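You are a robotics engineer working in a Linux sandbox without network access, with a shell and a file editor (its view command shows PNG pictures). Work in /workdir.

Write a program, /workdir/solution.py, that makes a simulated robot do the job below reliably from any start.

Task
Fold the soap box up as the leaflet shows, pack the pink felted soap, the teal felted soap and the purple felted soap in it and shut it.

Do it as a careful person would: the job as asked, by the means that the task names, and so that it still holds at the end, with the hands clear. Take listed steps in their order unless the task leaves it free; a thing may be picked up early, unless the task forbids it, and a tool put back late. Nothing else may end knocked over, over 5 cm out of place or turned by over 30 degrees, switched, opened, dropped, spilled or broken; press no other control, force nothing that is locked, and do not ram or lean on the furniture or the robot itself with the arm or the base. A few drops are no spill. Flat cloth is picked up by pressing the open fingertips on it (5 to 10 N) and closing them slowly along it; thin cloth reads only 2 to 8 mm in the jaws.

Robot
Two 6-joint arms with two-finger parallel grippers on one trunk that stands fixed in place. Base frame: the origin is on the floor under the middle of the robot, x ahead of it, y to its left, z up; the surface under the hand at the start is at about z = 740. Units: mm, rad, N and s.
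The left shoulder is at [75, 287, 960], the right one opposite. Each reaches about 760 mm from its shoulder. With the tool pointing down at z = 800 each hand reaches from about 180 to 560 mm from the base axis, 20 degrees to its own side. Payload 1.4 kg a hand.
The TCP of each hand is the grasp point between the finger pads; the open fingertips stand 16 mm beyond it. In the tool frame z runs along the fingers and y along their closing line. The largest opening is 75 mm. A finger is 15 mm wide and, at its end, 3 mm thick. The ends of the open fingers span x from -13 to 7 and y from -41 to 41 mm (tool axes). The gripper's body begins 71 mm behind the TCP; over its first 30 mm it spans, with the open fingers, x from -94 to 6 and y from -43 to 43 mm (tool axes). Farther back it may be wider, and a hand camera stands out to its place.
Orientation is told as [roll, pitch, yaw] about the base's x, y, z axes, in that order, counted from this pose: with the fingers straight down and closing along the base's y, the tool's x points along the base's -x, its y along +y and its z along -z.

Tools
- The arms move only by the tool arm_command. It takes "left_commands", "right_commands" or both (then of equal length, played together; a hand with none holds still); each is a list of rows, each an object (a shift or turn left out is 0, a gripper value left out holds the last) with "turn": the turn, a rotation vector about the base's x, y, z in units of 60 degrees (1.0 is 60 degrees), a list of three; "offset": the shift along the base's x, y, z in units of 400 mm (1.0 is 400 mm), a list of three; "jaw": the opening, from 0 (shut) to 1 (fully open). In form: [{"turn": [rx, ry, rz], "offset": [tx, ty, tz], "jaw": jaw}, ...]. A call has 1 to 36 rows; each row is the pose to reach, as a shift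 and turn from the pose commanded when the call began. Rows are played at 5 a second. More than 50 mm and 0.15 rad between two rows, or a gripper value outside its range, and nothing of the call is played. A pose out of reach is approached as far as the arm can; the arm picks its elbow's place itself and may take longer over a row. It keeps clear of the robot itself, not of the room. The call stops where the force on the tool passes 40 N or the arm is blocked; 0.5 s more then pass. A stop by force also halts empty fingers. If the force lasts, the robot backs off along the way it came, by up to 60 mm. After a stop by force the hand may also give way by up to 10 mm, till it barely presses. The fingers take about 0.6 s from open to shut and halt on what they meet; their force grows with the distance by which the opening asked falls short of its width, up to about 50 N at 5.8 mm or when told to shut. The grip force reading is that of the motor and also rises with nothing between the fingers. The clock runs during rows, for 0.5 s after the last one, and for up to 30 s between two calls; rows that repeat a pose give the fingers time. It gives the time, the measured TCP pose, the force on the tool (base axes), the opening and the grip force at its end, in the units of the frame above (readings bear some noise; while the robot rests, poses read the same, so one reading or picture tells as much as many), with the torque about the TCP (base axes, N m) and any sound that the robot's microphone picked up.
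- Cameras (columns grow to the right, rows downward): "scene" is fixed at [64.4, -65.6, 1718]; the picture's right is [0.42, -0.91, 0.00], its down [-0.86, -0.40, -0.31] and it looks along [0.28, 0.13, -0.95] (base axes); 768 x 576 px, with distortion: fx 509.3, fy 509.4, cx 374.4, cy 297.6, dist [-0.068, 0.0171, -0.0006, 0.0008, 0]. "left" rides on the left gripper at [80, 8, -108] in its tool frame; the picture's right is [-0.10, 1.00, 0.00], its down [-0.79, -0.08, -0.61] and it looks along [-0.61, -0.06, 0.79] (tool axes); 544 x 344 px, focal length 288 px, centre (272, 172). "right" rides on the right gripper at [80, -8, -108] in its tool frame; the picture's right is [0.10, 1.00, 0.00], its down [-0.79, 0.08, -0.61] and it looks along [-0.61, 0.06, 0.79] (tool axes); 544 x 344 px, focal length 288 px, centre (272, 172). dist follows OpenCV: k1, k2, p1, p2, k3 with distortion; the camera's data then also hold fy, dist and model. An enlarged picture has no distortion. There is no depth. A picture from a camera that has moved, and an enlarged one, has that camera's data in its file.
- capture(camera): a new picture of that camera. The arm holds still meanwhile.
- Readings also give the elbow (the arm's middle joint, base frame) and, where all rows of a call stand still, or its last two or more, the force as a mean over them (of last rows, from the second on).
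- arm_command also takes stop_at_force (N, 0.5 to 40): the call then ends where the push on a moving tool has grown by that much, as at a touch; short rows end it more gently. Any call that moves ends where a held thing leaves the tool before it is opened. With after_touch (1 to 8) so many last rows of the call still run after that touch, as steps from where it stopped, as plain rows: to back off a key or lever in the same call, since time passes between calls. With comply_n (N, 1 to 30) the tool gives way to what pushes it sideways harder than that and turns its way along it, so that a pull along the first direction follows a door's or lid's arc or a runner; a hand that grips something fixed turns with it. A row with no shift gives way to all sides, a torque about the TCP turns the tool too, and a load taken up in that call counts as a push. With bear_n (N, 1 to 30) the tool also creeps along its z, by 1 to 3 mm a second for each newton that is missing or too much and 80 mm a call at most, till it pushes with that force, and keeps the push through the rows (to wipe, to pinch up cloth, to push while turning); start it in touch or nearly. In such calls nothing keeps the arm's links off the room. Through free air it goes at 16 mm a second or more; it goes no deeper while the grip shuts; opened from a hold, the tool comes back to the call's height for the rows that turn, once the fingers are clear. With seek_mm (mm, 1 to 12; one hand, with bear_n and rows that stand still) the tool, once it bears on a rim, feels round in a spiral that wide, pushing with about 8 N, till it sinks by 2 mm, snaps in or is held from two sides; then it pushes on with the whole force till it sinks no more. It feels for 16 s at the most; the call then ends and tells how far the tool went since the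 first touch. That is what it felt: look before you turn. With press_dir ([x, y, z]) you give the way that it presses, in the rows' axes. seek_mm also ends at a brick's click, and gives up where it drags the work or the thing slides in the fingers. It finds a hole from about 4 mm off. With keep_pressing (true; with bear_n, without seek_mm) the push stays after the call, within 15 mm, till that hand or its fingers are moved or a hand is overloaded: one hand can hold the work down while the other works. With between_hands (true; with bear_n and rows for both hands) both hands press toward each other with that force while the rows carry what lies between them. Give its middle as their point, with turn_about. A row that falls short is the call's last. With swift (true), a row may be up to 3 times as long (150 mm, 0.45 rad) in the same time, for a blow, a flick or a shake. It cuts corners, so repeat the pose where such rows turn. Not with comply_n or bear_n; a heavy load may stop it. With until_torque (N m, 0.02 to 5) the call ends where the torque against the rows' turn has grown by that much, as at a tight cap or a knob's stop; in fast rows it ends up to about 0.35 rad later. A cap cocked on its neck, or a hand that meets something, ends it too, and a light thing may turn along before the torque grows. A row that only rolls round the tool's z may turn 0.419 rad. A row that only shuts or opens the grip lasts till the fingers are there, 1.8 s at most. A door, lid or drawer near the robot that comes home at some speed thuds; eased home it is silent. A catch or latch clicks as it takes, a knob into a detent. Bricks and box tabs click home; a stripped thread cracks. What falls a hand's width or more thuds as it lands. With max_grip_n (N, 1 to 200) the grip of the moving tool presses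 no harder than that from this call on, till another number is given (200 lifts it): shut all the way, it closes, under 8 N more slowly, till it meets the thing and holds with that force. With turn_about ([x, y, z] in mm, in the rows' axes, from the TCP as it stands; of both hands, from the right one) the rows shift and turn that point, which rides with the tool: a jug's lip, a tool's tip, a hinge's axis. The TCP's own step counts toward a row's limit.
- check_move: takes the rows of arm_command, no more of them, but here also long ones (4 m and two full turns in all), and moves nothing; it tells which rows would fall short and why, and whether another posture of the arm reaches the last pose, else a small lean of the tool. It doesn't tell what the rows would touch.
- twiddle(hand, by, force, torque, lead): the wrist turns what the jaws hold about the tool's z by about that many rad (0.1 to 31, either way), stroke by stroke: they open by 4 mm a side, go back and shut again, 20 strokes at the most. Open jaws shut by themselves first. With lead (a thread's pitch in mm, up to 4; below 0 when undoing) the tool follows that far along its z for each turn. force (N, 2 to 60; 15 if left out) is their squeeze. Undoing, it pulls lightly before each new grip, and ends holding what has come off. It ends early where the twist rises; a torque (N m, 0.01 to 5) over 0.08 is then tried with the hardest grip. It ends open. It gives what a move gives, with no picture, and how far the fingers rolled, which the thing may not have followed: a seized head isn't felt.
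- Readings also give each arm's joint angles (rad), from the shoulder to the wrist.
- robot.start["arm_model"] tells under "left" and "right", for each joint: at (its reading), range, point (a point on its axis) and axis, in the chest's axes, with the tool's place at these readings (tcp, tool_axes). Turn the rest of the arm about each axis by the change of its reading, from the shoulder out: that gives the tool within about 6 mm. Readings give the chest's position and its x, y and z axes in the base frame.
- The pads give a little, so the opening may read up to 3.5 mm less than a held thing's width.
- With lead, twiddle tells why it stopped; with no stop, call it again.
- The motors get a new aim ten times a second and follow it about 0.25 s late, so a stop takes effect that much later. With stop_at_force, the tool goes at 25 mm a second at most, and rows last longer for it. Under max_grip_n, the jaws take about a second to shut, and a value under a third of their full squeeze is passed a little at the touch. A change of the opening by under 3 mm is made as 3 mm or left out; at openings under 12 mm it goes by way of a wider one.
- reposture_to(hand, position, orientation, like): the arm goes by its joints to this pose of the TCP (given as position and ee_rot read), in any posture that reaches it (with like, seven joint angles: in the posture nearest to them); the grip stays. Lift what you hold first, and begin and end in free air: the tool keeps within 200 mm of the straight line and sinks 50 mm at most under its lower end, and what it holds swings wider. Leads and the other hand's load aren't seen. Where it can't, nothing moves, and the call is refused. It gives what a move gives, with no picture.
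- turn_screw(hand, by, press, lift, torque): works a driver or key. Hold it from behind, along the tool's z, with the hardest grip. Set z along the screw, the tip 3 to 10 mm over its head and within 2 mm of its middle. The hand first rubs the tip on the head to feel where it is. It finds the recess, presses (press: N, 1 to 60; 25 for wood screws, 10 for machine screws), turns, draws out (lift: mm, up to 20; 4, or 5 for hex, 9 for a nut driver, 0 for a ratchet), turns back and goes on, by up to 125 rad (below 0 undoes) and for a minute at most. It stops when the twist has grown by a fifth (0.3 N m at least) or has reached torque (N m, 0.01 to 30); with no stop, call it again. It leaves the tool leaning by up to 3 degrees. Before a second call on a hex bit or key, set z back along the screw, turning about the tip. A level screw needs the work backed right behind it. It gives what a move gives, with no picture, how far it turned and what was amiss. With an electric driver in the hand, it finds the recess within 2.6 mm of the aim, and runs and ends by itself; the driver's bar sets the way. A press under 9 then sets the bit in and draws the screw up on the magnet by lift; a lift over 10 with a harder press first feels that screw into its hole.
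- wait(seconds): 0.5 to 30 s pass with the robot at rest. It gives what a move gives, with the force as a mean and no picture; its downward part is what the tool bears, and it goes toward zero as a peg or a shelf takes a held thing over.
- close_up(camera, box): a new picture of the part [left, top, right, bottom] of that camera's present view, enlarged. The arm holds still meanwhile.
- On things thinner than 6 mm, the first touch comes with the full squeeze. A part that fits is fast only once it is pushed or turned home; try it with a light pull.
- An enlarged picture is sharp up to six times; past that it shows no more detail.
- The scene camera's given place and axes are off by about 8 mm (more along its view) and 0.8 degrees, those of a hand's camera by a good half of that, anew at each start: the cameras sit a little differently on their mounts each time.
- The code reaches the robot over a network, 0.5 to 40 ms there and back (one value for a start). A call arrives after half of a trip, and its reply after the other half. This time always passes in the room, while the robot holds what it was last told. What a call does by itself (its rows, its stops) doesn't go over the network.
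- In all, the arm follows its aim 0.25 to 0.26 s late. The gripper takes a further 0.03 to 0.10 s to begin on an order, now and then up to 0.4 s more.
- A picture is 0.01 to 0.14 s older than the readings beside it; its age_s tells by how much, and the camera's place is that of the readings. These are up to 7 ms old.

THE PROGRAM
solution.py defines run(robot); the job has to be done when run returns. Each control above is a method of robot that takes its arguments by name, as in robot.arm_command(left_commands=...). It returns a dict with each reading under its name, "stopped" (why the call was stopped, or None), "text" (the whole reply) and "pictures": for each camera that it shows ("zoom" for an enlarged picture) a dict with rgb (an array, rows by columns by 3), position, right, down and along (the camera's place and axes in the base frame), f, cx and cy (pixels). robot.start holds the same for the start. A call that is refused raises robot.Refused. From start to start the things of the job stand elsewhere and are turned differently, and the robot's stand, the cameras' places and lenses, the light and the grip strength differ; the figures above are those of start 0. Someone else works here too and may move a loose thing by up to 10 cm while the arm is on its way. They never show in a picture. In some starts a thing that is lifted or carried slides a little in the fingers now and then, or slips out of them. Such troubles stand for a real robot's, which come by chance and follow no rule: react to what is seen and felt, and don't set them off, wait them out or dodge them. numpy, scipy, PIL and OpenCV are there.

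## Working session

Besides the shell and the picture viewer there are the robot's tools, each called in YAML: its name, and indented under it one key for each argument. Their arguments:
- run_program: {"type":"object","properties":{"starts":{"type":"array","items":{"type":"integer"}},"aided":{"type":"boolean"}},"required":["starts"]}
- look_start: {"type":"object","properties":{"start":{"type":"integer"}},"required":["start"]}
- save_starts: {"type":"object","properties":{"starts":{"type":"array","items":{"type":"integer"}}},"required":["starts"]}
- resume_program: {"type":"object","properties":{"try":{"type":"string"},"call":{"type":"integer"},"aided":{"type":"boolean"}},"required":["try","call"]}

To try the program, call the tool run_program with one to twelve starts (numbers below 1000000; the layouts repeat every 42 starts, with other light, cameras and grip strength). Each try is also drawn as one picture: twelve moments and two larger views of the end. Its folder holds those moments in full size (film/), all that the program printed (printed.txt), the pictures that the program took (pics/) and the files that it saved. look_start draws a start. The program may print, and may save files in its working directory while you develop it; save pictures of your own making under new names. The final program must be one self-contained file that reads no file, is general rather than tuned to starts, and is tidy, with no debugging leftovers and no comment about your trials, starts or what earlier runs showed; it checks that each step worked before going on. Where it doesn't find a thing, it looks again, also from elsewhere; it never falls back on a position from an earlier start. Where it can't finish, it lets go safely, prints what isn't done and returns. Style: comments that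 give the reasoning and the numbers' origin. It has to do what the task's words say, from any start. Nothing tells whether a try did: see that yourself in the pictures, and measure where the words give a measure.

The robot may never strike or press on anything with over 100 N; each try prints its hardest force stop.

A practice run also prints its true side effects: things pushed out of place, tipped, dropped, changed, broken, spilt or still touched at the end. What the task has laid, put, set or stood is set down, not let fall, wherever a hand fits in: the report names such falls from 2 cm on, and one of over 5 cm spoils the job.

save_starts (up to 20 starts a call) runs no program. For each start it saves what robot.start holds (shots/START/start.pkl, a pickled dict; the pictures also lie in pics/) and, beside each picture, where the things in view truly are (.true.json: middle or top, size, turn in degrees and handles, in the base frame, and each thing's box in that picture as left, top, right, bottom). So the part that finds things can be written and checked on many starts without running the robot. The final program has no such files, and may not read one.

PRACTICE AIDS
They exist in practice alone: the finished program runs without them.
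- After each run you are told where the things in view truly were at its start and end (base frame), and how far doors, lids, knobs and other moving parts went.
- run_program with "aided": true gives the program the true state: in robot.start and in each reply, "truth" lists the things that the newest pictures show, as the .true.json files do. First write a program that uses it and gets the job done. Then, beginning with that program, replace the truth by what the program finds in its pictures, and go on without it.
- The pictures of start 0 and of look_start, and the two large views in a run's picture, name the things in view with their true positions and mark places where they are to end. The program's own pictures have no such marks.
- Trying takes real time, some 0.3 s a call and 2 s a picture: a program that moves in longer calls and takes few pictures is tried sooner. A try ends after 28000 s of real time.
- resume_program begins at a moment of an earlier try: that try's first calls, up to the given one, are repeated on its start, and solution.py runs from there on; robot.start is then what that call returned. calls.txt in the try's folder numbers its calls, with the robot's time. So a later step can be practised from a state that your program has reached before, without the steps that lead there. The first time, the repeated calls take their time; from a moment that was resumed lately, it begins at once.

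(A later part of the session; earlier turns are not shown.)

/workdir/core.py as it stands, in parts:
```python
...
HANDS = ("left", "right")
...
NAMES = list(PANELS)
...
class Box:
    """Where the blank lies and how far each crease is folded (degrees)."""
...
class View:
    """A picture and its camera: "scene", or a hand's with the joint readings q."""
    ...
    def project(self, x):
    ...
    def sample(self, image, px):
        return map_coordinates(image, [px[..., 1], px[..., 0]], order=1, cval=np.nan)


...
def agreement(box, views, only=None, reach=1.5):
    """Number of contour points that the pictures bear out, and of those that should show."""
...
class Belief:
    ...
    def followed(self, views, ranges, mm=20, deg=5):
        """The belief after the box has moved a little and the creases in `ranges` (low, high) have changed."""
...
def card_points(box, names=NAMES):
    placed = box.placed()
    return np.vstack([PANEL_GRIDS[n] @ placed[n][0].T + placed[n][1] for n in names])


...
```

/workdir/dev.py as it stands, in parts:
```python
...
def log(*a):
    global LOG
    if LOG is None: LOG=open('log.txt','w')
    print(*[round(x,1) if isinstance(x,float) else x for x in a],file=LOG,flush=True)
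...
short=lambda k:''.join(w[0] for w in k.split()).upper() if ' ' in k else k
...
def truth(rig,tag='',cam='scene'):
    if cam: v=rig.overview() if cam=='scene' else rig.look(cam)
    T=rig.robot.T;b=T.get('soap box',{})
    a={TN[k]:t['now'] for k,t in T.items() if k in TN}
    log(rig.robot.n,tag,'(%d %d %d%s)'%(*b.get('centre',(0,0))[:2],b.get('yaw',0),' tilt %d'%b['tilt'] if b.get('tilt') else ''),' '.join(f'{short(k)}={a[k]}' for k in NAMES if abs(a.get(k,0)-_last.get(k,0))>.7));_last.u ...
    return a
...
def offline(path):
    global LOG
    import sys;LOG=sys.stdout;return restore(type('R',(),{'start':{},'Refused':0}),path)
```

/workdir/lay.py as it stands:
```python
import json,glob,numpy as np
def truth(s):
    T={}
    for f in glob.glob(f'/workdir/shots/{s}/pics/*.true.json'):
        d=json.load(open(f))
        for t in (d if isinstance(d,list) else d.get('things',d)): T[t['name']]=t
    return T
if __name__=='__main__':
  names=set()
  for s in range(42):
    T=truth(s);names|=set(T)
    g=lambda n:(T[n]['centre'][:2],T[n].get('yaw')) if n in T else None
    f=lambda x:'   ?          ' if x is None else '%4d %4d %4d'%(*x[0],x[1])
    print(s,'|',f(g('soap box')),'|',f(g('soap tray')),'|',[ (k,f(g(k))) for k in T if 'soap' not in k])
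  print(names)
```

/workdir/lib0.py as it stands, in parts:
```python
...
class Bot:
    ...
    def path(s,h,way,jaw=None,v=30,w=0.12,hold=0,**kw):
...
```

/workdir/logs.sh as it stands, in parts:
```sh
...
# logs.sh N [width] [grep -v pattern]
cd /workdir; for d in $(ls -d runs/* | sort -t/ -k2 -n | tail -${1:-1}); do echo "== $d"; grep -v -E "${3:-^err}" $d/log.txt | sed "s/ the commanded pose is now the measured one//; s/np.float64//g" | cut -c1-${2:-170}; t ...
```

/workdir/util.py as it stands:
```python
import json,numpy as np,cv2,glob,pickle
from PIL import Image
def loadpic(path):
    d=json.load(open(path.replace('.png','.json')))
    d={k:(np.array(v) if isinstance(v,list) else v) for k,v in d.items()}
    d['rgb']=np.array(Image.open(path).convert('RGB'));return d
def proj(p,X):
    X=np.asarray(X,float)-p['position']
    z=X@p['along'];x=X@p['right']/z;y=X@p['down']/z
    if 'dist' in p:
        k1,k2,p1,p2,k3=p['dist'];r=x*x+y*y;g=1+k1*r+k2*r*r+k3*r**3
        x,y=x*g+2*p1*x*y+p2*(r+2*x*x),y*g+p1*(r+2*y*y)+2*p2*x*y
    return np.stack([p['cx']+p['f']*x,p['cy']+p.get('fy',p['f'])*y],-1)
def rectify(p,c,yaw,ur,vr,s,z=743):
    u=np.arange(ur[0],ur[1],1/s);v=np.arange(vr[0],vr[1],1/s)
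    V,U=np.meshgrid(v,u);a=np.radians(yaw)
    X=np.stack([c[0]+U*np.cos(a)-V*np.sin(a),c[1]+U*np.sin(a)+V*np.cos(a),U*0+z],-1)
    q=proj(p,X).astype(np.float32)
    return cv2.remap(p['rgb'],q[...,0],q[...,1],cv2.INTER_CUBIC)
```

```bash
cd /workdir && cat v1.py; ls runs/0{41,42,51,56,58,59,63,70}_start25/v*.pkl runs/041_start18/v*.pkl 2>/dev/null | awk -F/ '{print $2}' | uniq -c; python3 - <<'E'
import pickle,numpy as np
for s in range(42):
    d=pickle.load(open(f'shots/{s}/start.pkl','rb'));p=d['pictures']['scene']
    print(s,np.round(p['position']).astype(int),np.round(p['along'],2),round(p['f']),p['rgb'].shape[:2],end=' | ' if s%2==0 else '\n')
E
for r in 068 069 071 072; do echo == $r; grep -v TEXT runs/${r}_start25/log.txt | cut -c1-130 | head -24; done
```

```text
from util import *;from card import *
d='runs/018_start25/pics/'
out=[]
for f,(u0,u1,v0,v1) in (('005',(-145,-10,-200,-60)),('007',(-145,-10,60,200)),('009',(-145,-10,200,340)),('006',(10,145,-200,-60)),('008',(10,145,60,200)),('010',(10,145,200,340))):
    p=loadpic(d+f+'_zoom.png');s=4
    import sys
    c=[388+float(sys.argv[1]),188+float(sys.argv[2])]
    im=rectify(p,c,-5+float(sys.argv[3]),(u0,u1),(v0,v1),s).copy()
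    for n,(_,_,_,P) in PAN.items():
        for q in P: cv2.circle(im,(int((q[1]-v0)*s),int((q[0]-u0)*s)),2,(255,0,0),-1)
    out.append(im)
Image.fromarray(np.vstack([np.hstack(out[:3]),np.hstack(out[3:])])).save('tmp/a.png')
     24 041_start18
     16 041_start25
     14 042_start25
      7 051_start25
      7 056_start25
      5 058_start25
     12 059_start25
      6 063_start25
      4 070_start25
0 [  64  -66 1718] [ 0.28  0.13 -0.95] 509 (576, 768) | 1 [ 288  224 1811] [ 0.16 -0.15 -0.98] 557 (576, 768)
2 [ 103 -142 1774] [ 0.29  0.21 -0.94] 605 (576, 768) | 3 [ 140  363 1766] [ 0.16 -0.25 -0.96] 568 (576, 768)
4 [  99 -160 1710] [ 0.25  0.1  -0.96] 531 (576, 768) | 5 [ 183  -28 1883] [ 0.19 -0.04 -0.98] 595 (576, 768)
6 [ 166   25 1766] [ 0.23  0.06 -0.97] 555 (576, 768) | 7 [ 201 -209 1895] [ 0.25  0.26 -0.93] 643 (576, 768)
8 [ 149 -108 1757] [ 0.32  0.06 -0.95] 646 (576, 768) | 9 [ 113 1209 1498] [ 0.21 -0.82 -0.53] 732 (576, 768)
10 [ 202  516 1741] [ 0.11 -0.31 -0.94] 527 (576, 768) | 11 [ 303  -56 1874] [ 0.18  0.04 -0.98] 667 (576, 768)
12 [ 231  -66 1794] [ 0.16  0.12 -0.98] 546 (576, 768) | 13 [  86 -170 1808] [ 0.31  0.3  -0.9 ] 608 (576, 768)
14 [  76  729 1397] [ 0.43 -0.66 -0.62] 696 (576, 768) | 15 [ 128  709 1612] [ 0.25 -0.52 -0.81] 561 (576, 768)
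16 [  86  255 2206] [ 0.23 -0.17 -0.96] 732 (576, 768) | 17 [ 299  198 1787] [ 0.2  -0.13 -0.97] 572 (576, 768)
18 [  37  -70 1823] [ 0.34  0.17 -0.93] 724 (576, 768) | 19 [ 242  263 1817] [ 0.11 -0.23 -0.97] 499 (576, 768)
20 [  80 -117 1729] [ 0.25  0.08 -0.96] 492 (576, 768) | 21 [  80   30 1795] [ 0.24  0.08 -0.97] 548 (576, 768)
22 [ 239  285 1798] [ 0.09 -0.23 -0.97] 528 (576, 768) | 23 [  95  -87 1822] [ 0.21  0.02 -0.98] 687 (576, 768)
24 [ -43   51 1783] [ 0.44  0.02 -0.9 ] 708 (576, 768) | 25 [  78   60 2198] [ 0.25 -0.06 -0.97] 731 (576, 768)
26 [ 174 -134 1851] [ 0.21  0.14 -0.97] 557 (576, 768) | 27 [ 160 -178 2071] [ 0.32  0.15 -0.94] 732 (576, 768)
28 [ 258  -42 1801] [ 0.21  0.03 -0.98] 596 (576, 768) | 29 [ 150 -305 1827] [ 0.33  0.29 -0.9 ] 732 (576, 768)
30 [ 150    0 1749] [ 0.17  0.03 -0.99] 517 (576, 768) | 31 [ -10 -237 2170] [ 0.32  0.22 -0.92] 732 (576, 768)
32 [ -55 -123 2031] [ 0.32  0.17 -0.93] 732 (576, 768) | 33 [ 306  694 1396] [ 0.15 -0.76 -0.63] 549 (576, 768)
34 [ 143  350 1751] [ 0.18 -0.27 -0.95] 553 (576, 768) | 35 [  60  -17 1728] [ 0.3   0.02 -0.95] 586 (576, 768)
36 [ 259  259 1821] [ 0.07 -0.21 -0.98] 462 (576, 768) | 37 [  15  822 1395] [ 0.36 -0.69 -0.63] 577 (576, 768)
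38 [  54   62 2094] [ 0.2   0.06 -0.98] 732 (576, 768) | 39 [ 210  472 1710] [ 0.2  -0.35 -0.91] 513 (576, 768)
40 [ 212 -190 1851] [ 0.18  0.23 -0.96] 560 (576, 768) | 41 [ 155  843 1366] [ 0.32 -0.74 -0.59] 575 (576, 768)
== 068
team 2 79 12.1 1 0 [ 0.  86.5  0. ] [ 15.  -30.   24.5] [ 0.3  0.5 -0.8] [ 0.9 -0.5  0. ]
866  (383 188 -13) top=88.5 lid=2.1 flap=103.3 far=89.1 FBE=91.7 FW=90.0 near=89.1 NBE=94.2 NW=91.0
   seen [386.1 191.6] -13.0 {} [ 992. 1163.]
 pinch 1.9
877  (383 188 -13) front=89.4 inner=90.7 flap=101.0 NFE=89.6
880 raised (383 189 -13) back=64.0 lid=11.7 flap=51.8
882  (383 189 -13) flap=73.3
886 let go (383 189 -13) back=8.4 lid=4.3 flap=77.8
889 raised (383 189 -13) 
   seen [390.4 194.4] -12.9 {} [668. 850.]
KEEP raised call 889
895 125 (383 187 -13) back=90.6 lid=32.0
897 160 (383 188 -13) lid=67.9
898  (383 188 -13) 
   seen [385.7 189.5] -12.7 {} [649. 769.]
KEEP brought call 898
1 0 20.0 31.8
1 12 31.8 31.0
1 -12 4.8 33.1
1 24 42.8 31.3
-1 12 35.1 30.8
-1 24 45.5 31.0
tuck 15.0 1 0
903  (383 188 -13) 
== 069
72 60 0.3 ([array([-26.7,  75.9]), array([-85. ,  61.7])], 60.0)
918  (383 187 -13) front=89.4 top=88.4 back=90.1 lid=77.2 flap=78.2 far=89.1 FBE=91.7 FW=90.0 near=89.1 NBE=94.2 NW=91.0
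72 46 0.6 ([array([-24.6,  82. ]), array([-68.9,  71.2])], 45.6)
920  (384 189 -13) inner=90.9 back=85.9 lid=78.7 flap=98.4 FBE=90.5 NBE=90.6
77 45 0.6 ([array([-26.2,  70.1]), array([-70.5,  59.3])], 45.6)
922  (384 189 -13) lid=83.4 FBE=89.3 NBE=89.3
82 45 0.6 ([array([-27.3,  59.5]), array([-71.6,  48.8])], 45.6)
924  (384 189 -13) back=86.9 lid=87.9
KEEP tucked call 924
([array([-27.2,  58.5]), array([-102.1,   55.1])], 75.0)
926  (383 188 -13) back=90.5 lid=85.5 flap=96.9 FBE=90.0 NBE=90.0
([array([-30.4,  46.7]), array([-105.4,   46.8])], 75.0)
928 3 (383 188 -13) lid=91.7
([array([-30.6,  46.6]), array([-105.6,   46.6])], 75.0)
930 8 (383 188 -13) 
KEEP home call 931
934 off (383 188 -13) back=86.2 lid=81.5
939 end (384 187 -13) back=53.4 lid=57.6 FBE=88.5 NFE=89.6 NBE=88.9 NW=90.3
941 later (384 187 -13) 
== 071
([array([-28.1,  99.4]), array([-101.1,   83.4])], 74.7)
925  (384 189 -14) front=89.4 top=88.4 back=89.5 lid=67.3 flap=63.3 far=89.1 FBE=91.7 FW=90.0 near=89.1 NBE=94.2 NW=91.0
67 45.5 [  0.  -76.   88.2] ([array([-33. , 100.8]), array([-77.5,  89.1])], 46.0)
927  (384 189 -14) inner=90.7 back=86.0 lid=71.8 flap=74.9
67 37.9 [  0.  -64.   88.2] ([array([-31.9, 100.8]), array([-68.3,  91.4])], 37.5)
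929  (384 190 -14) back=84.8 lid=73.2 flap=86.7 FBE=89.2 NBE=89.2
72 44.3 [ -0.  -69.   74.9] ([array([-28.9,  88.7]), array([-72.1,  77.5])], 44.7)
931  (384 190 -14) back=85.5 lid=76.8 flap=85.5
76 50.7 [  0.  -72.1  63.9] ([array([-25.8,  78.1]), array([-76. ,  65.3])], 51.8)
933  (385 191 -14) lid=80.4 flap=81.4
80 59.1 [  0.  -74.5  52.7] ([array([-20.1,  77.1]), array([-77.1,  62. ])], 58.9)
935  (385 191 -14) 
KEEP tucked call 935
([array([-20.4,  69.1]), array([-95.2,  64.1])], 75.0)
937  (385 191 -14) back=90.5 flap=69.4 FBE=90.0 NBE=90.0
([array([-21.7,  59.6]), array([-96.7,  57.4])], 75.0)
939 2 (385 191 -14) lid=85.4 flap=43.4
([array([-23.2,  54.2]), array([-98.2,  52.1])], 75.0)
941 6 (385 191 -14) back=89.8 lid=88.5 flap=11.9
KEEP home call 942
944 off (385 191 -14) back=87.2 lid=80.9 flap=38.0
949 end (385 190 -13) back=52.4 lid=54.3 flap=47.0 FBE=88.6 NFE=89.6 NBE=89.0
951 later (385 190 -13) 
== 072
([array([-24.1,  96.4]), array([-91.6,  64.4])], 74.7)
924  (384 189 -14) front=89.4 top=88.4 back=87.8 lid=70.0 flap=63.3 far=89.1 FW=90.0 near=89.1 NW=91.0
67 0.5 [ -1.8 133.9] [-41.6 109.4]
67 0.0 [ -2.1 133.7] [-42.  109.2]
67 0.0 [ -2.1 133.7] [-42.  109.2]
67 0.0 [ -2.3 133.7] [-42.2 109.3]
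929  (386 188 -13) inner=90.7 back=82.6 lid=56.7 flap=98.5
74 0.0 [  0.  124.6] [-39.4  99.8]
74 0.0 [  0.  124.6] [-39.4  99.8]
74 0.0 [  0.  124.6] [-39.4  99.8]
74 0.0 [  0.  124.6] [-39.4  99.8]
934  (386 187 -12) back=81.7 lid=60.2 flap=107.9
79 0.0 [  5.3 114.1] [-32.9  89.1]
79 0.0 [  1.1 108.4] [-37.9  83.6]
79 0.0 [-15.8  84.6] [-56.1  63.3]
79 0.0 [-18.4  79.5] [-59.3  58.8]
943  (387 187 -12) back=90.4 lid=74.2 flap=124.7
84 0.0 [-19.3  69.9] [-60.4  49.6]
945  (387 187 -12) back=88.8 lid=80.9
KEEP tucked call 945
```

```bash
cd /workdir && cat > v2.py <<'E'
import sys,glob,time,pickle
from dev import *
def unpack(d):
    v=View.__new__(View);v.__dict__.update(d);v.rgb=cv2.imdecode(d['rgb'],1).astype(np.float32)
    s=gaussian_filter(v.rgb,(.7,.7,0));v.tan=s[...,0]-s[...,1];v.light=s[...,0]+s[...,1]+8;return v
if __name__=='__main__':
  for run in sys.argv[1:]:
    last=None
    for f in sorted(glob.glob(f'runs/{run}/v*.pkl')):
        vs,pri,ranges,T,tb,arms=pickle.load(open(f,'rb'));vs=[unpack(v) for v in vs]
        ch={k:(0,125) for k in NAMES[1:] if k in T and abs(T[k]-pri.angles[k])>4}
        if not ch: continue
        t=time.time();b=pri.followed(vs,ch)
        print(f[5:8],f[-6:-4],[v.camera[0] for v in vs],' '.join('%s %.0f/%.0f'%(short(k),b.angles[k],T[k]) for k in ch),np.round(agreement(b.box,vs)),'%.1fs'%(time.time()-t))
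E
python3 v2.py 041_start18 041_start25 042_start25 051_start25 056_start25 058_start25 059_start25 063_start25 070_start25 | sed "s/'//g"
```

```text
041 02 [s, l] near 18/19 [680. 904.] 0.3s
041 03 [s, l] near 31/32 [635. 900.] 0.3s
041 04 [s, l] near 69/70 [627. 868.] 0.3s
041 06 [s, l] near 85/85 NFE -6/-7 NBE -6/-7 [ 829. 1120.] 0.5s
041 14 [s, l] far 20/21 [ 730. 1039.] 0.3s
041 15 [s, l] far 32/32 [ 732. 1021.] 0.3s
041 16 [s, l] far 69/69 [ 729. 1026.] 0.3s
041 17 [s, l] far 81/81 [ 737. 1001.] 0.3s
041 19 [s, l] NFE 7/7 [544. 838.] 0.3s
041 21 [s, l] NFE 11/12 [518. 825.] 0.3s
041 02 [s, l] near 19/20 [ 731. 1033.] 0.3s
041 03 [s, l] near 31/32 [ 728. 1023.] 0.3s
041 04 [s, l] near 69/69 [729. 960.] 0.3s
041 05 [s, l] near 84/85 NFE 4/-6 NBE -5/-6 [ 855. 1159.] 0.5s
041 07 [s, l] far 10/12 [ 704. 1043.] 0.3s
041 08 [s, l] far 28/27 [ 699. 1026.] 0.3s
041 09 [s, l] far 69/69 [ 682. 1011.] 0.3s
041 10 [s, l] far 84/82 [ 655. 1030.] 0.3s
041 13 [s, l] NFE 9/7 [370. 874.] 0.3s
041 15 [s, l] NFE 14/14 [560. 861.] 0.3s
042 02 [s, l] near 75/76 NFE 73/72 [609. 903.] 0.4s
042 04 [s, l] far 75/76 FFE 74/72 [617. 937.] 0.4s
042 06 [s, l] NBE 77/75 [ 728. 1072.] 0.3s
042 08 [s, l] far 50/50 [ 671. 1005.] 0.3s
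051 02 [s, l] top 12/10 [582. 875.] 0.3s
051 03 [s, l] top 19/18 [578. 875.] 0.3s
051 04 [s, l] top 25/24 [578. 874.] 0.3s
051 06 [s, r] front 42/40 inner 12/16 [536. 950.] 0.4s
051 07 [s, r] front 68/60 top 40/32 inner 64/78 far 84/85 FFE 114/85 near 86/85 NFE 90/85 [ 556. 1186.] 1.0s
056 01 [s, r] top 69/89 inner 120/90 far 89/89 near 89/89 NFE 116/90 [ 967. 1404.] 0.8s
056 03 [s, l] FFE 95/90 FBE 70/67 [ 812. 1075.] 0.5s
056 05 [s, l] flap 24/19 [842. 960.] 0.3s
056 06 [s, l] flap 32/30 [840. 962.] 0.3s
058 02 [s, l] FBE 94/92 [1015. 1303.] 0.4s
058 03 [s] NBE 97/95 [607. 795.] 0.2s
058 05 [s, l] flap 87/74 [ 605. 1036.] 0.3s
059 02 [s, l] flap 96/94 [ 880. 1060.] 0.3s
059 04 [s, l] NW 8/6 [785. 926.] 0.3s
059 05 [s, l] NW 19/19 [783. 924.] 0.3s
059 06 [s, l] NW 30/31 [783. 922.] 0.3s
059 08 [s, l] NW 78/77 [ 990. 1406.] 0.4s
059 10 [s, l] FW 15/19 [1049. 1404.] 0.4s
059 11 [s, l] FW 32/31 [1049. 1406.] 0.4s
059 12 [s, l] FW 76/77 [1022. 1402.] 0.4s
063 02 [s, l] NW 89/91 [ 755. 1055.] 0.3s
063 04 [s, l] FW 90/90 [1090. 1542.] 0.4s
063 06 [s, l] flap 109/103 [1086. 1149.] 0.3s
070 02 [s] back 13/10 flap 65/63 [683. 850.] 0.3s
070 03 [s] back 125/91 lid 84/70 [491. 878.] 0.4s
```

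```bash
cd /workdir && for r in 051 052 053 056; do echo == $r; grep -v -E "near \[|pressed|rolled|clamp " runs/${r}_start25/log.txt | sed "s/ the commanded pose is now the measured one//" | cut -c1-150 | head -44 | tail -$([ $r = 051 ] && echo 34 || echo 44) | head -$([ $r = 056 ] && echo 9 || echo 44); done
```

```text
== 051
322 pr (380 195 -8) front=0.9 top=24.2
   seen [388.2 191.9] -7.5 {} [578. 874.]
KEEP prised call 322
326  (380 195 -8) 
   seen [386.7 194.8] -7.5 {} [716. 949.]
 pinch [ -8.1  31.7 -10.   31.4   1.9  57. ]
337  (380 195 -7) front=-0.1 top=46.1 inner=34.7
339  (380 195 -7) front=42.3 top=30.1 inner=16.9
 top [-13.7  78.7   1.9]
342  (380 195 -7) front=72.9 top=15.2 inner=4.0 FFE=84.2 NFE=83.8
347 lifted (380 195 -7) front=39.8 top=25.2 inner=15.7 FFE=72.3 NFE=71.5
   seen [386.  195.4] -7.1 {} [536. 951.]
KEEP lifted call 347
351  (380 195 -7) front=90.9 top=31.5 inner=18.9 FFE=98.1 near=74.8 NFE=99.0
 roll 30 45 45 [ 1.5 34.2 45.8] [-0.   4.5 -2.1] 0.4
353  (380 195 -7) front=93.9 top=37.0 inner=23.2 FFE=106.0 near=76.2 NFE=106.0
 roll 30 30 42 [ 2.7 39.9 43.4] [  1.    6.9 -10.2] 2.8
357  (381 195 -7) top=43.0 inner=30.8 far=78.1 FFE=111.5 near=77.9 NFE=112.0
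 roll 30 15 39 [ 1.4 45.1 40. ] [  1.3   7.9 -23.1] 0.0
361  (381 195 -7) front=92.8 top=49.8 inner=40.4 far=83.2 FFE=114.7 near=83.2 NFE=115.2
 roll 29 5 35 [ 2.2 51.5 36.6] [  1.6   7.8 -24.8] 10.6
363  (381 195 -7) front=92.1 top=46.8 inner=47.6 far=84.1 FFE=113.8 near=84.2 NFE=114.3
 roll 25 0 28 [ 1.4 52.3 33.1] [  1.8   7.7 -25.9] 26.9
365  (381 195 -7) top=26.5 inner=75.8 far=84.9 FFE=110.0 near=85.0 NFE=110.5
 roll 21 0 20 [ 0.5 52.9 26.8] [  2.1   8.2 -27.1] 40.4
367  (381 195 -7) front=91.3 top=3.9 inner=102.9 FFE=104.8 NFE=105.2
 roll 20 0 13 [ 1.7  7.7 14.1] [ -0.3   1.6 -14.7] 11.0
369  (381 195 -7) front=90.5 top=49.4 inner=122.3 far=87.6 FFE=89.9 near=87.6 NFE=89.9
 roll 20 0 10 [ 1.1  6.6 11.8] [-0.4  1.4 -9.9] 21.3
371  (381 195 -7) top=52.6
KEEP clamped call 371
 shut [1.1 7.  8.5] 39.2
373  (381 195 -7) top=57.5
   seen [386.4 197. ] -7.2 {} [ 658. 1020.]
== 052
373 unheld (381 195 -7) front=90.5 top=54.2 inner=121.1 far=87.7 FFE=89.9 FBE=-3.4 near=87.7 NFE=89.9 NBE=74.5
  TEXT 374 ['the right forearm leant on something, up to 11 N']
380 above (393 192 -9) top=57.2 inner=119.9
KEEP above call 380
2 True [ 63.9 -84.1  52.6] [ 0.3  0.7 -1.4] [-0.8  6.9 10.7]
382  (393 192 -9) 
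8 True [ 64.8 -83.8  52.2] [ 0.2  0.7 -7.4] [-1.   6.9 10.7]
384  (393 192 -9) 
14 True [ 65.  -84.1  53.4] [  0.2   0.7 -13.7] [-1.   6.9 10.7]
386  (393 192 -9) top=59.5 inner=117.8
20 True [ 65.1 -84.2  53.4] [  0.2   0.7 -19.7] [-1.4  6.4 10.7]
388  (393 192 -9) top=69.5 inner=108.6
26 True [ 64.2 -84.4  53.4] [  0.2   0.8 -25.6] [-1.6  6.4 10.7]
390  (393 192 -9) front=89.8
32 True [ 62.6 -85.   51. ] [  0.3   1.2 -30.9] [-1.6  6.4 10.7]
392  (393 192 -9) 
395 off (393 192 -9) top=68.4 inner=109.5
399 free (361 182 -9 tilt 6) front=87.3 top=51.9 inner=98.5 back=-0.8
400  (361 182 -9 tilt 6) 
== 053
2 True [ 65.2 -83.7  52.6] [ 0.1  0.6 -1.5] [-0.8  6.9 10.7]
382  (393 192 -9) front=90.5 top=57.3 inner=119.9 far=87.9 FBE=-3.4 near=87.9 NFE=89.9 NBE=74.4
20 True [ 65.7 -83.8  52.5] [  0.1   0.7 -19.5] [-1.6  6.3 10.7]
384  (393 192 -9) top=69.5 inner=108.6
7 [-1.5  6.1  9.2] 21.6
386  (393 192 -9) top=77.1 inner=103.2 far=88.7 near=88.7
4 [-0.9  7.2  8.7] 34.1
388  (393 192 -9) front=89.7 top=78.2 inner=102.2
26 True [ 65.4 -83.6  52.8] [  0.2   0.6 -25.6] [-0.9  7.2  8.7]
390  (393 192 -9) 
32 True [ 62.5 -83.8  49.3] [  0.2   1.1 -30.6] [-1.2  6.9  8.7]
392  (393 192 -9) 
  TEXT 393 ['heard: click, click']
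[-3.2  6.5 11.2] 0.1
394  (393 192 -9) top=92.7 inner=87.9 far=89.5 near=89.5
397 off (393 192 -9) 
400 free (394 193 -9) top=91.5
401  (394 193 -9) 
== 056
386  (393 192 -9) front=90.3 top=77.1 inner=103.2 far=88.7 FBE=-3.4 near=88.7 NFE=89.8 NBE=74.4
  TEXT 387 ['heard: click, click']
388  (393 192 -9) top=81.8 inner=98.1
390  (393 192 -9) top=90.1 inner=90.5
393 off (393 192 -9) front=89.4
398 latched (393 192 -9) top=88.8
   seen [399.7 194.3] -9.0 {} [ 897. 1282.]
KEEP latched call 398
choose far back ear left -1 15 16.0 True top 0.2
```

```bash
cd /workdir && cat runs/0[3-7]*/log.txt | grep TEXT | sed -E 's/^ *TEXT [0-9]+ //; s/[0-9]+(\.[0-9]+)?/N/g' | sort | uniq -c | sort -rn | cut -c1-330 | head -24; python3 - <<'E'
import pickle
d,n=pickle.load(open('/workdir/runs/073_start25/home.pkl','rb')) if 0 else (None,0)
import sys;sys.path.insert(0,'/workdir')
from dev import *
rig=offline('056_start25/latched');print(list(rig.reading));print(rig.reading['text'][:300])
E
head -5 runs/073_start25/calls.txt | cut -c1-200; tail -2 runs/073_start25/calls.txt | cut -c1-200
```

```text
     21 ['stopped in row N (left hand): the force on the tool passed its limit at N N (the readings are from after the stop); the commanded pose is now the measured one']
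     15 ['stopped in row N (left hand): the held thing left the tool; the commanded pose is now the measured one']
      5 ['stopped in row N (right hand): the held thing left the tool; the commanded pose is now the measured one']
      4 ['heard: click, click']
      3 ['the left forearm leant on something, up to N N']
      3 ['left hand out of reach, approached as far as the arm can: row N (row N: joint N at its end (N is at the shoulder); short by N mm and N rad)']
      1 ['the right forearm leant on something, up to N N']
      1 ['right hand out of reach, approached as far as the arm can: row N (row N: joint N at its end (N is at the shoulder); short by N mm and N rad)']
      1 ['left hand out of reach, approached as far as the arm can: row N (row N: the arm would meet the other arm; short by N mm and N rad)']
      1 ['left hand out of reach, approached as far as the arm can: row N (row N: the arm would meet the other arm; short by N mm and N rad)', 'the right forearm leant on something, up to N N']
['stopped', 'text', 't', 'left_position', 'left_ee_rot', 'left_contact_force', 'left_moment', 'left_gripper_width', 'left_gripper_force', 'left_joint angles', 'left_elbow', 'right_position', 'right_ee_rot', 'right_contact_force', 'right_moment', 'right_gripper_width', 'right_gripper_force', 'right_joint angles', 'right_elbow', "right joints allow a turn about the tool's z of", 'chest position', 'chest axes', 'truth']
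t: 637.8
left_position: [196.2, 475.0, 1002.1]
left_ee_rot: [0.007, 0.016, 1.03]
left_contact_force: [3.0, 1.7, 0.6]
left_moment: [0.02, -0.05, 0.02]
left_gripper_width: 0.0
left_gripper_force: 42.4
left_joint angles: [-0.925, -0.009, 0.0, 1.751, 1.415, 1.576, 0.105]
left_elbow: [71.0, 314.1, 1224.0
1 1.8 s reposture_to
2 2.8 s reposture_to
3 2.8 s close_up
4 6.7 s arm_command
5 6.7 s capture
963 1618.4 s wait
964 1618.4 s close_up
```

```bash
cd /workdir && cat > tmp/rect.py <<'E'
import sys,pickle;sys.path.insert(0,'/workdir')
from dev import *
import lay
out=[]
for s in map(int,sys.argv[1:]):
    d=pickle.load(open(f'shots/{s}/start.pkl','rb'));v=View(d['pictures']['scene'],'scene')
    X,Y=np.meshgrid(np.arange(1000,50,-4.),np.arange(950,-850,-4.),indexing='ij')
    px=v.project(np.dstack([X,Y,X*0+740])).astype(np.float32)
    im=cv2.remap(v.rgb.astype(np.uint8),px[...,0],px[...,1],1)
    cv2.putText(im,str(s),(4,16),0,.6,(255,255,0),2);out.append(im)
cv2.imwrite('tmp/a.png',np.vstack([np.hstack(out[i:i+4]) for i in range(0,len(out),4)])[...,::-1])
E
python3 tmp/rect.py 1 4 5 8 9 10 11 14 15 16 18 21 24 27 31 32 33 36 37 41
```

```text
(no output)
```

View /workdir/tmp/a.png

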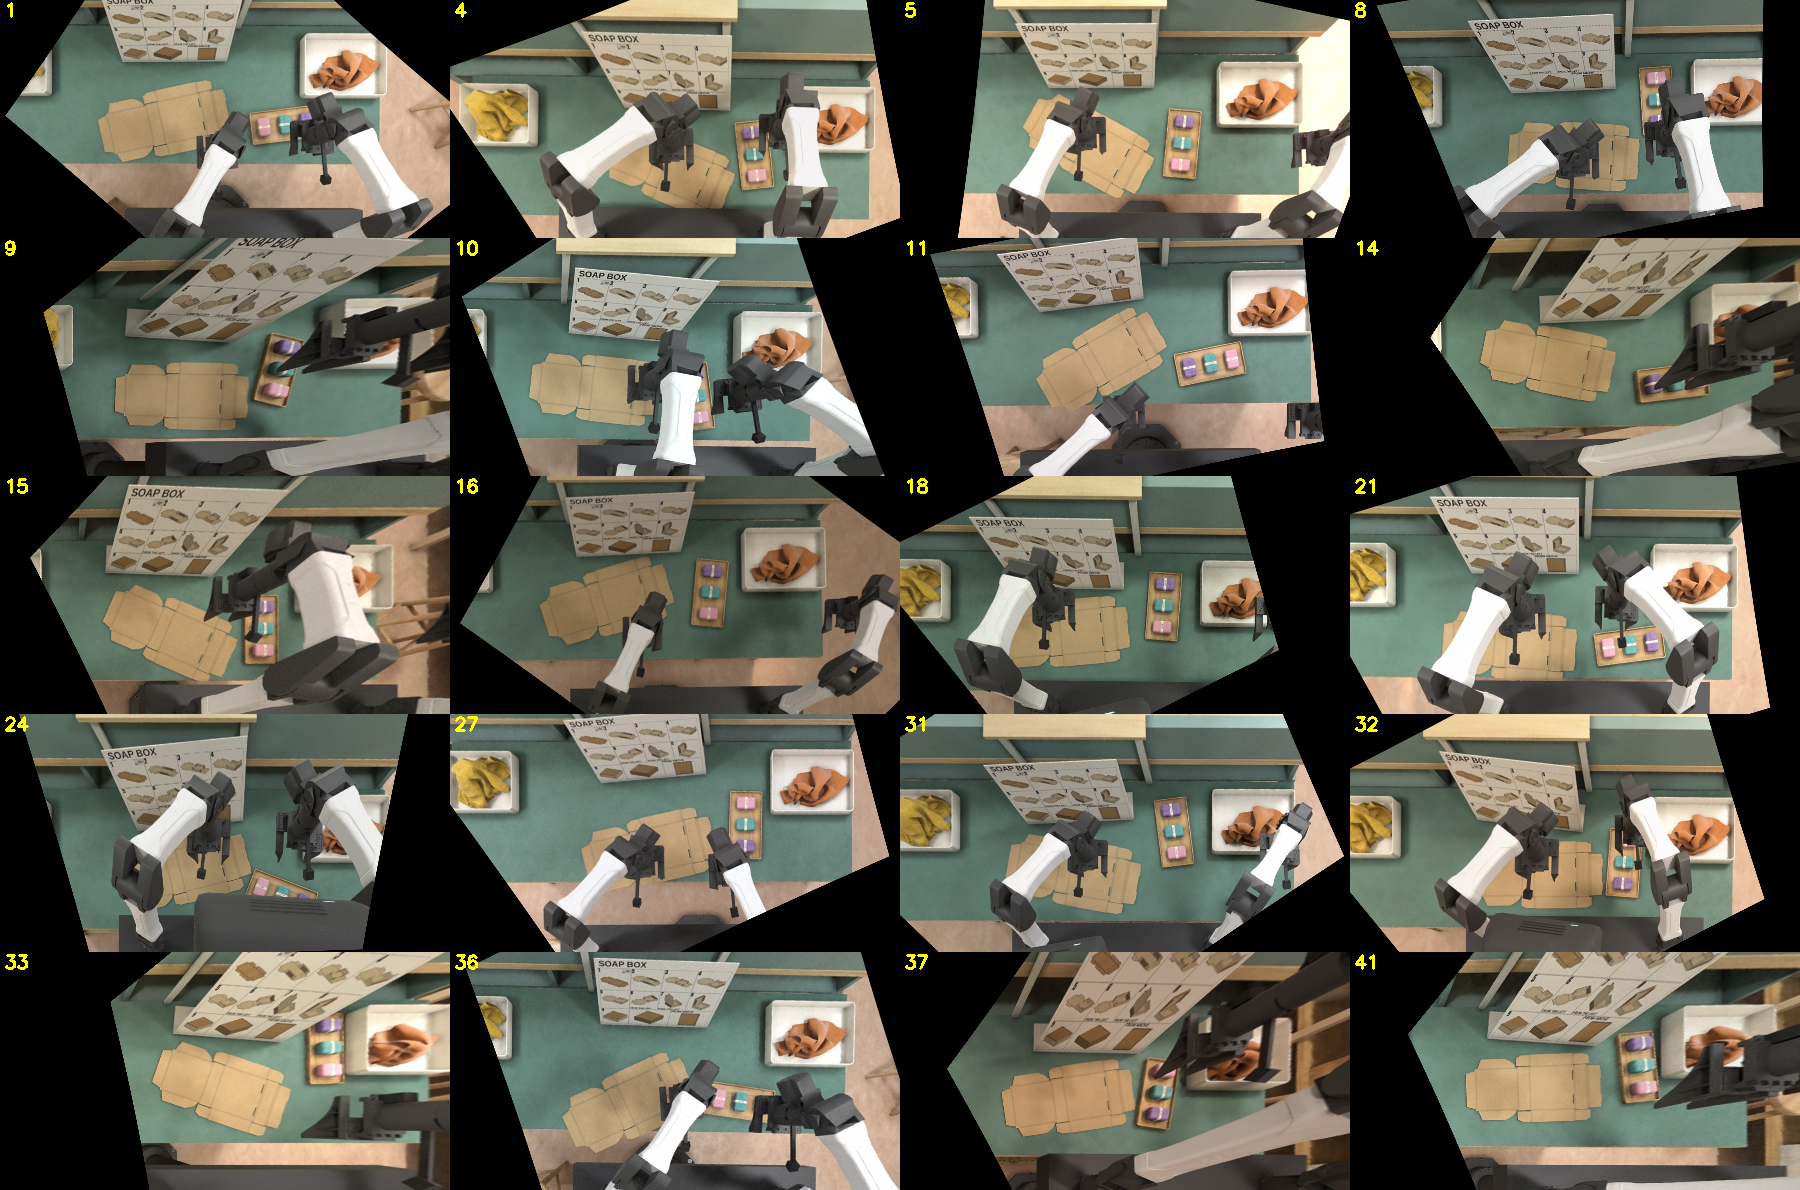

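```bash
cd /workdir && cat > tmp/col.py <<'E'
import sys,pickle;sys.path.insert(0,'/workdir')
from dev import *
import lay
np.set_printoptions(precision=2)
print(lay.truth(16)['napkin basket'],lay.truth(18)['leaflet'])
rows={}
for s in range(42):
    d=pickle.load(open(f'shots/{s}/start.pkl','rb'));T=lay.truth(s);v=View(d['pictures']['scene'],'scene')
    hue=v.tan/v.light;b=Box(T['soap box']['centre'][:2],T['soap box']['yaw'])
    px=v.project(card_points(b));c=np.stack([v.sample(v.rgb[...,k],px) for k in range(3)],1);h=v.sample(hue,px)
    card=np.nanmedian(c[h>.05],0);g=v.rgb[hue<-.06];tab=np.median(g,0)
    rows.setdefault('card',[]).append([*card,np.nanmedian(h[h>.05])]);rows.setdefault('table',[]).append([*(tab/card),np.median(hue[hue<-.06])])
    for n in('pink','teal','purple'):
        t=T.get(n+' felted soap')
        if t:
            l,tp,r,bt=t['box'];p=v.rgb[tp:bt,l:r].reshape(-1,3)/card;q=np.log(p+.02);q-=q.mean(1,keepdims=True)
            k={'pink':(q[:,0]+q[:,2]-2*q[:,1])*(p[:,0]>.7),'teal':q[:,2]-q[:,0],'purple':q[:,2]-q[:,1]}[n];k=k*(p.sum(1)>1.5)
            rows.setdefault(n,[]).append(np.median(p[k>=np.percentile(k,80)],0))
    for cam in HANDS:
        w=View(d['pictures'][cam],'scene');h=w.tan/w.light
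        if (h>.06).mean()>.1 and (h<-.05).mean()>.1: rows.setdefault('hand',[]).append([np.median(h[h>.04]),np.median(h[h<-.04])])
for k,r in rows.items(): print(k,len(r),*np.percentile(r,[0,10,50,90,100],axis=0))
E
python3 tmp/col.py
```

```text
{'name': 'napkin basket', 'centre': [670.0, -410.0, 765.0], 'size': [320.0, 240.0, 50.0], 'yaw': -90.0, 'tilt': 0, 'foot_top_z': [740.0, 790.0], 'box': [0, 227, 109, 322]} {'name': 'leaflet', 'centre': [601.0, 267.0, 888.0], 'size': [420.0, 110.0, 297.0], 'yaw': -90.0, 'tilt': 0, 'foot_top_z': [740.0, 1037.0], 'box': [135, 203, 512, 344]}Traceback (most recent call last):
  File "/workdir/tmp/col.py", line 16, in <module>
    l,tp,r,bt=t['box'];p=v.rgb[tp:bt,l:r].reshape(-1,3)/card;q=np.log(p+.02);q-=q.mean(1,keepdims=True)
              ~^^^^^^^
KeyError: 'box'
```

```bash
cd /workdir && sed -i "s/        if t:/        if t and 'box' in t and t is not None and any(x['name']==t['name'] and 'box' in x for x in S):/; s/    for n in('pink','teal','purple'):/    import json,glob;S=json.load(open(glob.glob(f'shots\/{s}\/pics\/*scene*.true.json')[0]))['things'];T={x['name']:x for x in S}\n    for n in('pink','teal','purple'):/" tmp/col.py && python3 tmp/col.py | tail -7; python3 - <<'E'
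import sys;sys.path.insert(0,'/workdir')
import lay
for s in range(42):
    T=lay.truth(s);print(s,[T[n+' felted soap']['centre'][:2]+[T[n+' felted soap']['yaw']] for n in('pink','teal','purple') if n+' felted soap' in T and 'centre' in T[n+' felted soap']].__repr__().replace('.0','').replace(', ',' '),end=' ')
E
```

```text
{'name': 'napkin basket', 'centre': [670.0, -410.0, 765.0], 'size': [320.0, 240.0, 50.0], 'yaw': -90.0, 'tilt': 0, 'foot_top_z': [740.0, 790.0], 'box': [0, 227, 109, 322]} {'name': 'leaflet', 'centre': [601.0, 267.0, 888.0], 'size': [420.0, 110.0, 297.0], 'yaw': -90.0, 'tilt': 0, 'foot_top_z': [740.0, 1037.0], 'box': [135, 203, 512, 344]}
card 42 [nan nan nan nan] [nan nan nan nan] [nan nan nan nan] [nan nan nan nan] [nan nan nan nan]
table 42 [  nan   nan   nan -0.15] [  nan   nan   nan -0.13] [  nan   nan   nan -0.11] [  nan   nan   nan -0.09] [  nan   nan   nan -0.07]
pink 40 [0.26 0.29 0.38] [1.02 0.9  1.32] [1.23 1.06 1.6 ] [1.35 1.16 1.78] [1.46 1.25 1.92]
teal 42 [nan nan nan] [nan nan nan] [nan nan nan] [nan nan nan] [nan nan nan]
purple 40 [nan nan nan] [nan nan nan] [nan nan nan] [nan nan nan] [nan nan nan]
hand 80 [ 0.06 -0.14] [ 0.07 -0.13] [ 0.09 -0.1 ] [ 0.1  -0.08] [ 0.1  -0.06]
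0 [[297 -177 -91] [382 -178 -91] [467 -179 -91]] 1 [[481 -103 -173] [492 -188 -173] [503 -272 -173]] 2 [[354 -104 177] [349 -188 177] [344 -273 177]] 3 [[326 -362 13] [308 -279 13] [289 -196 13]] 4 [[301 -274 -83] [386 -264 -83] [470 -254 -83]] 5 [[349 -156 -95] [434 -164 -95] [519 -171 -95]] 6 [[352 -141 -68] [431 -108 -68] [509 -76 -68]] 7 [[469 -190 -84] [554 -181 -84] [638 -172 -84]] 8 [[686 -262 93] [601 -267 93] [516 -272 93]] 9 [[365 -110 -104] [448 -131 -104] [530 -152 -104]] 10 [[277 -59 -82] [361 -46 -82] [445 -34 -82]] 11 [[507 -360 11] [492 -277 11] [476 -193 11]] 12 [[366 -332 0] [365 -247 0] [365 -162 0]] 13 [[362 -72 -97] [446 -82 -97] [531 -92 -97]] 14 [[407 -402 6] [398 -317 6] [390 -232 6]] 15 [[300 -65 -90] [385 -65 -90] [470 -65 -90]] 16 [[462 -111 -96] [547 -120 -96] [631 -129 -96]] 17 [[679 -150 87] [594 -145 87] [509 -140 87]] 18 [[392 -99 -94] [477 -104 -94] [562 -109 -94]] 19 [[439 -92 161] [411 -172 161] [383 -252 161]] 20 [[250 -245 -95] [335 -252 -95] [420 -260 -95]] 21 [[302 -86 -172] [314 -170 -172] [325 -254 -172]] 22 [[437 -185 161] [409 -266 161] [382 -346 161]] 23 [[282 -200 174] [273 -284 174] [264 -369 174]] 24 [[295 -86 159] [265 -165 159] [235 -244 159]] 25 [[485 -131 -97] [569 -140 -97] [654 -150 -97]] 26 [[384 -164 -85] [468 -157 -85] [553 -149 -85]] 27 [[642 -252 89] [557 -249 89] [472 -247 89]] 28 [[742 -239 96] [657 -248 96] [573 -256 96]] 29 [[526 -221 -103] [609 -240 -103] [691 -259 -103]] 30 [[259 -189 -97] [343 -200 -97] [427 -211 -97]] 31 [[452 -161 -83] [537 -151 -83] [621 -140 -83]] 32 [[482 -149 86] [398 -144 86] [313 -138 86]] 33 [[515 -318 -89] [600 -316 -89] [685 -314 -89]] 34 [[308 -156 -165] [330 -239 -165] [352 -321 -165]] 35 [[425 -246 60] [351 -204 60] [278 -162 60]] 36 [[416 -116 172] [405 -201 172] [394 -285 172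]] 37 [[514 -90 82] [430 -78 82] [346 -66 82]] 38 [[302 -121 -100] [385 -136 -100] [469 -151 -100]] 39 [[385 -114 -99] [469 -126 -99] [553 -139 -99]] 40 [[532 -182 97] [448 -192 97] [364 -202 97]] 41 [[458 -163 -85] [542 -155 -85] [627 -147 -85]] 
numpy/lib/_nanfunctions_impl.py:1214: RuntimeWarning: Mean of empty slice
  return np.nanmean(a, axis, out=out, keepdims=keepdims)
numpy/_core/fromnumeric.py:3860: RuntimeWarning: Mean of empty slice.
  return _methods._mean(a, axis=axis, dtype=dtype,
numpy/_core/_methods.py:136: RuntimeWarning: invalid value encountered in divide
  ret = um.true_divide(
```

```bash
cd /workdir && sed -i "s/h>.05/h>.0/g; s/np.percentile(r,\[0,10,50,90,100\]/np.nanpercentile(r,[0,10,50,90,100]/" tmp/col.py && python3 tmp/col.py 2>/dev/null| tail -6
```

```text
card 42 [124.24 102.42  71.23   0.02] [146.   120.97  86.56   0.06] [174.28 146.71 105.35   0.08] [200.89 171.75 126.34   0.1 ] [221.1  192.91 151.     0.12]
table 42 [ 0.46  0.69  0.85 -0.15] [ 0.49  0.72  0.88 -0.13] [ 0.53  0.77  0.95 -0.11] [ 0.56  0.83  1.03 -0.09] [ 0.57  0.86  1.07 -0.07]
pink 40 [0.26 0.29 0.38] [1.02 0.9  1.33] [1.24 1.08 1.61] [1.37 1.2  1.82] [1.47 1.25 1.92]
teal 42 [0.49 0.89 1.17] [0.53 1.   1.33] [0.58 1.09 1.46] [0.62 1.17 1.62] [0.65 1.23 1.7 ]
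purple 40 [0.62 0.59 1.02] [0.7  0.67 1.25] [0.8  0.76 1.47] [0.89 0.85 1.67] [0.94 0.9  1.77]
hand 80 [ 0.06 -0.14] [ 0.07 -0.13] [ 0.09 -0.1 ] [ 0.1  -0.08] [ 0.1  -0.06]
```

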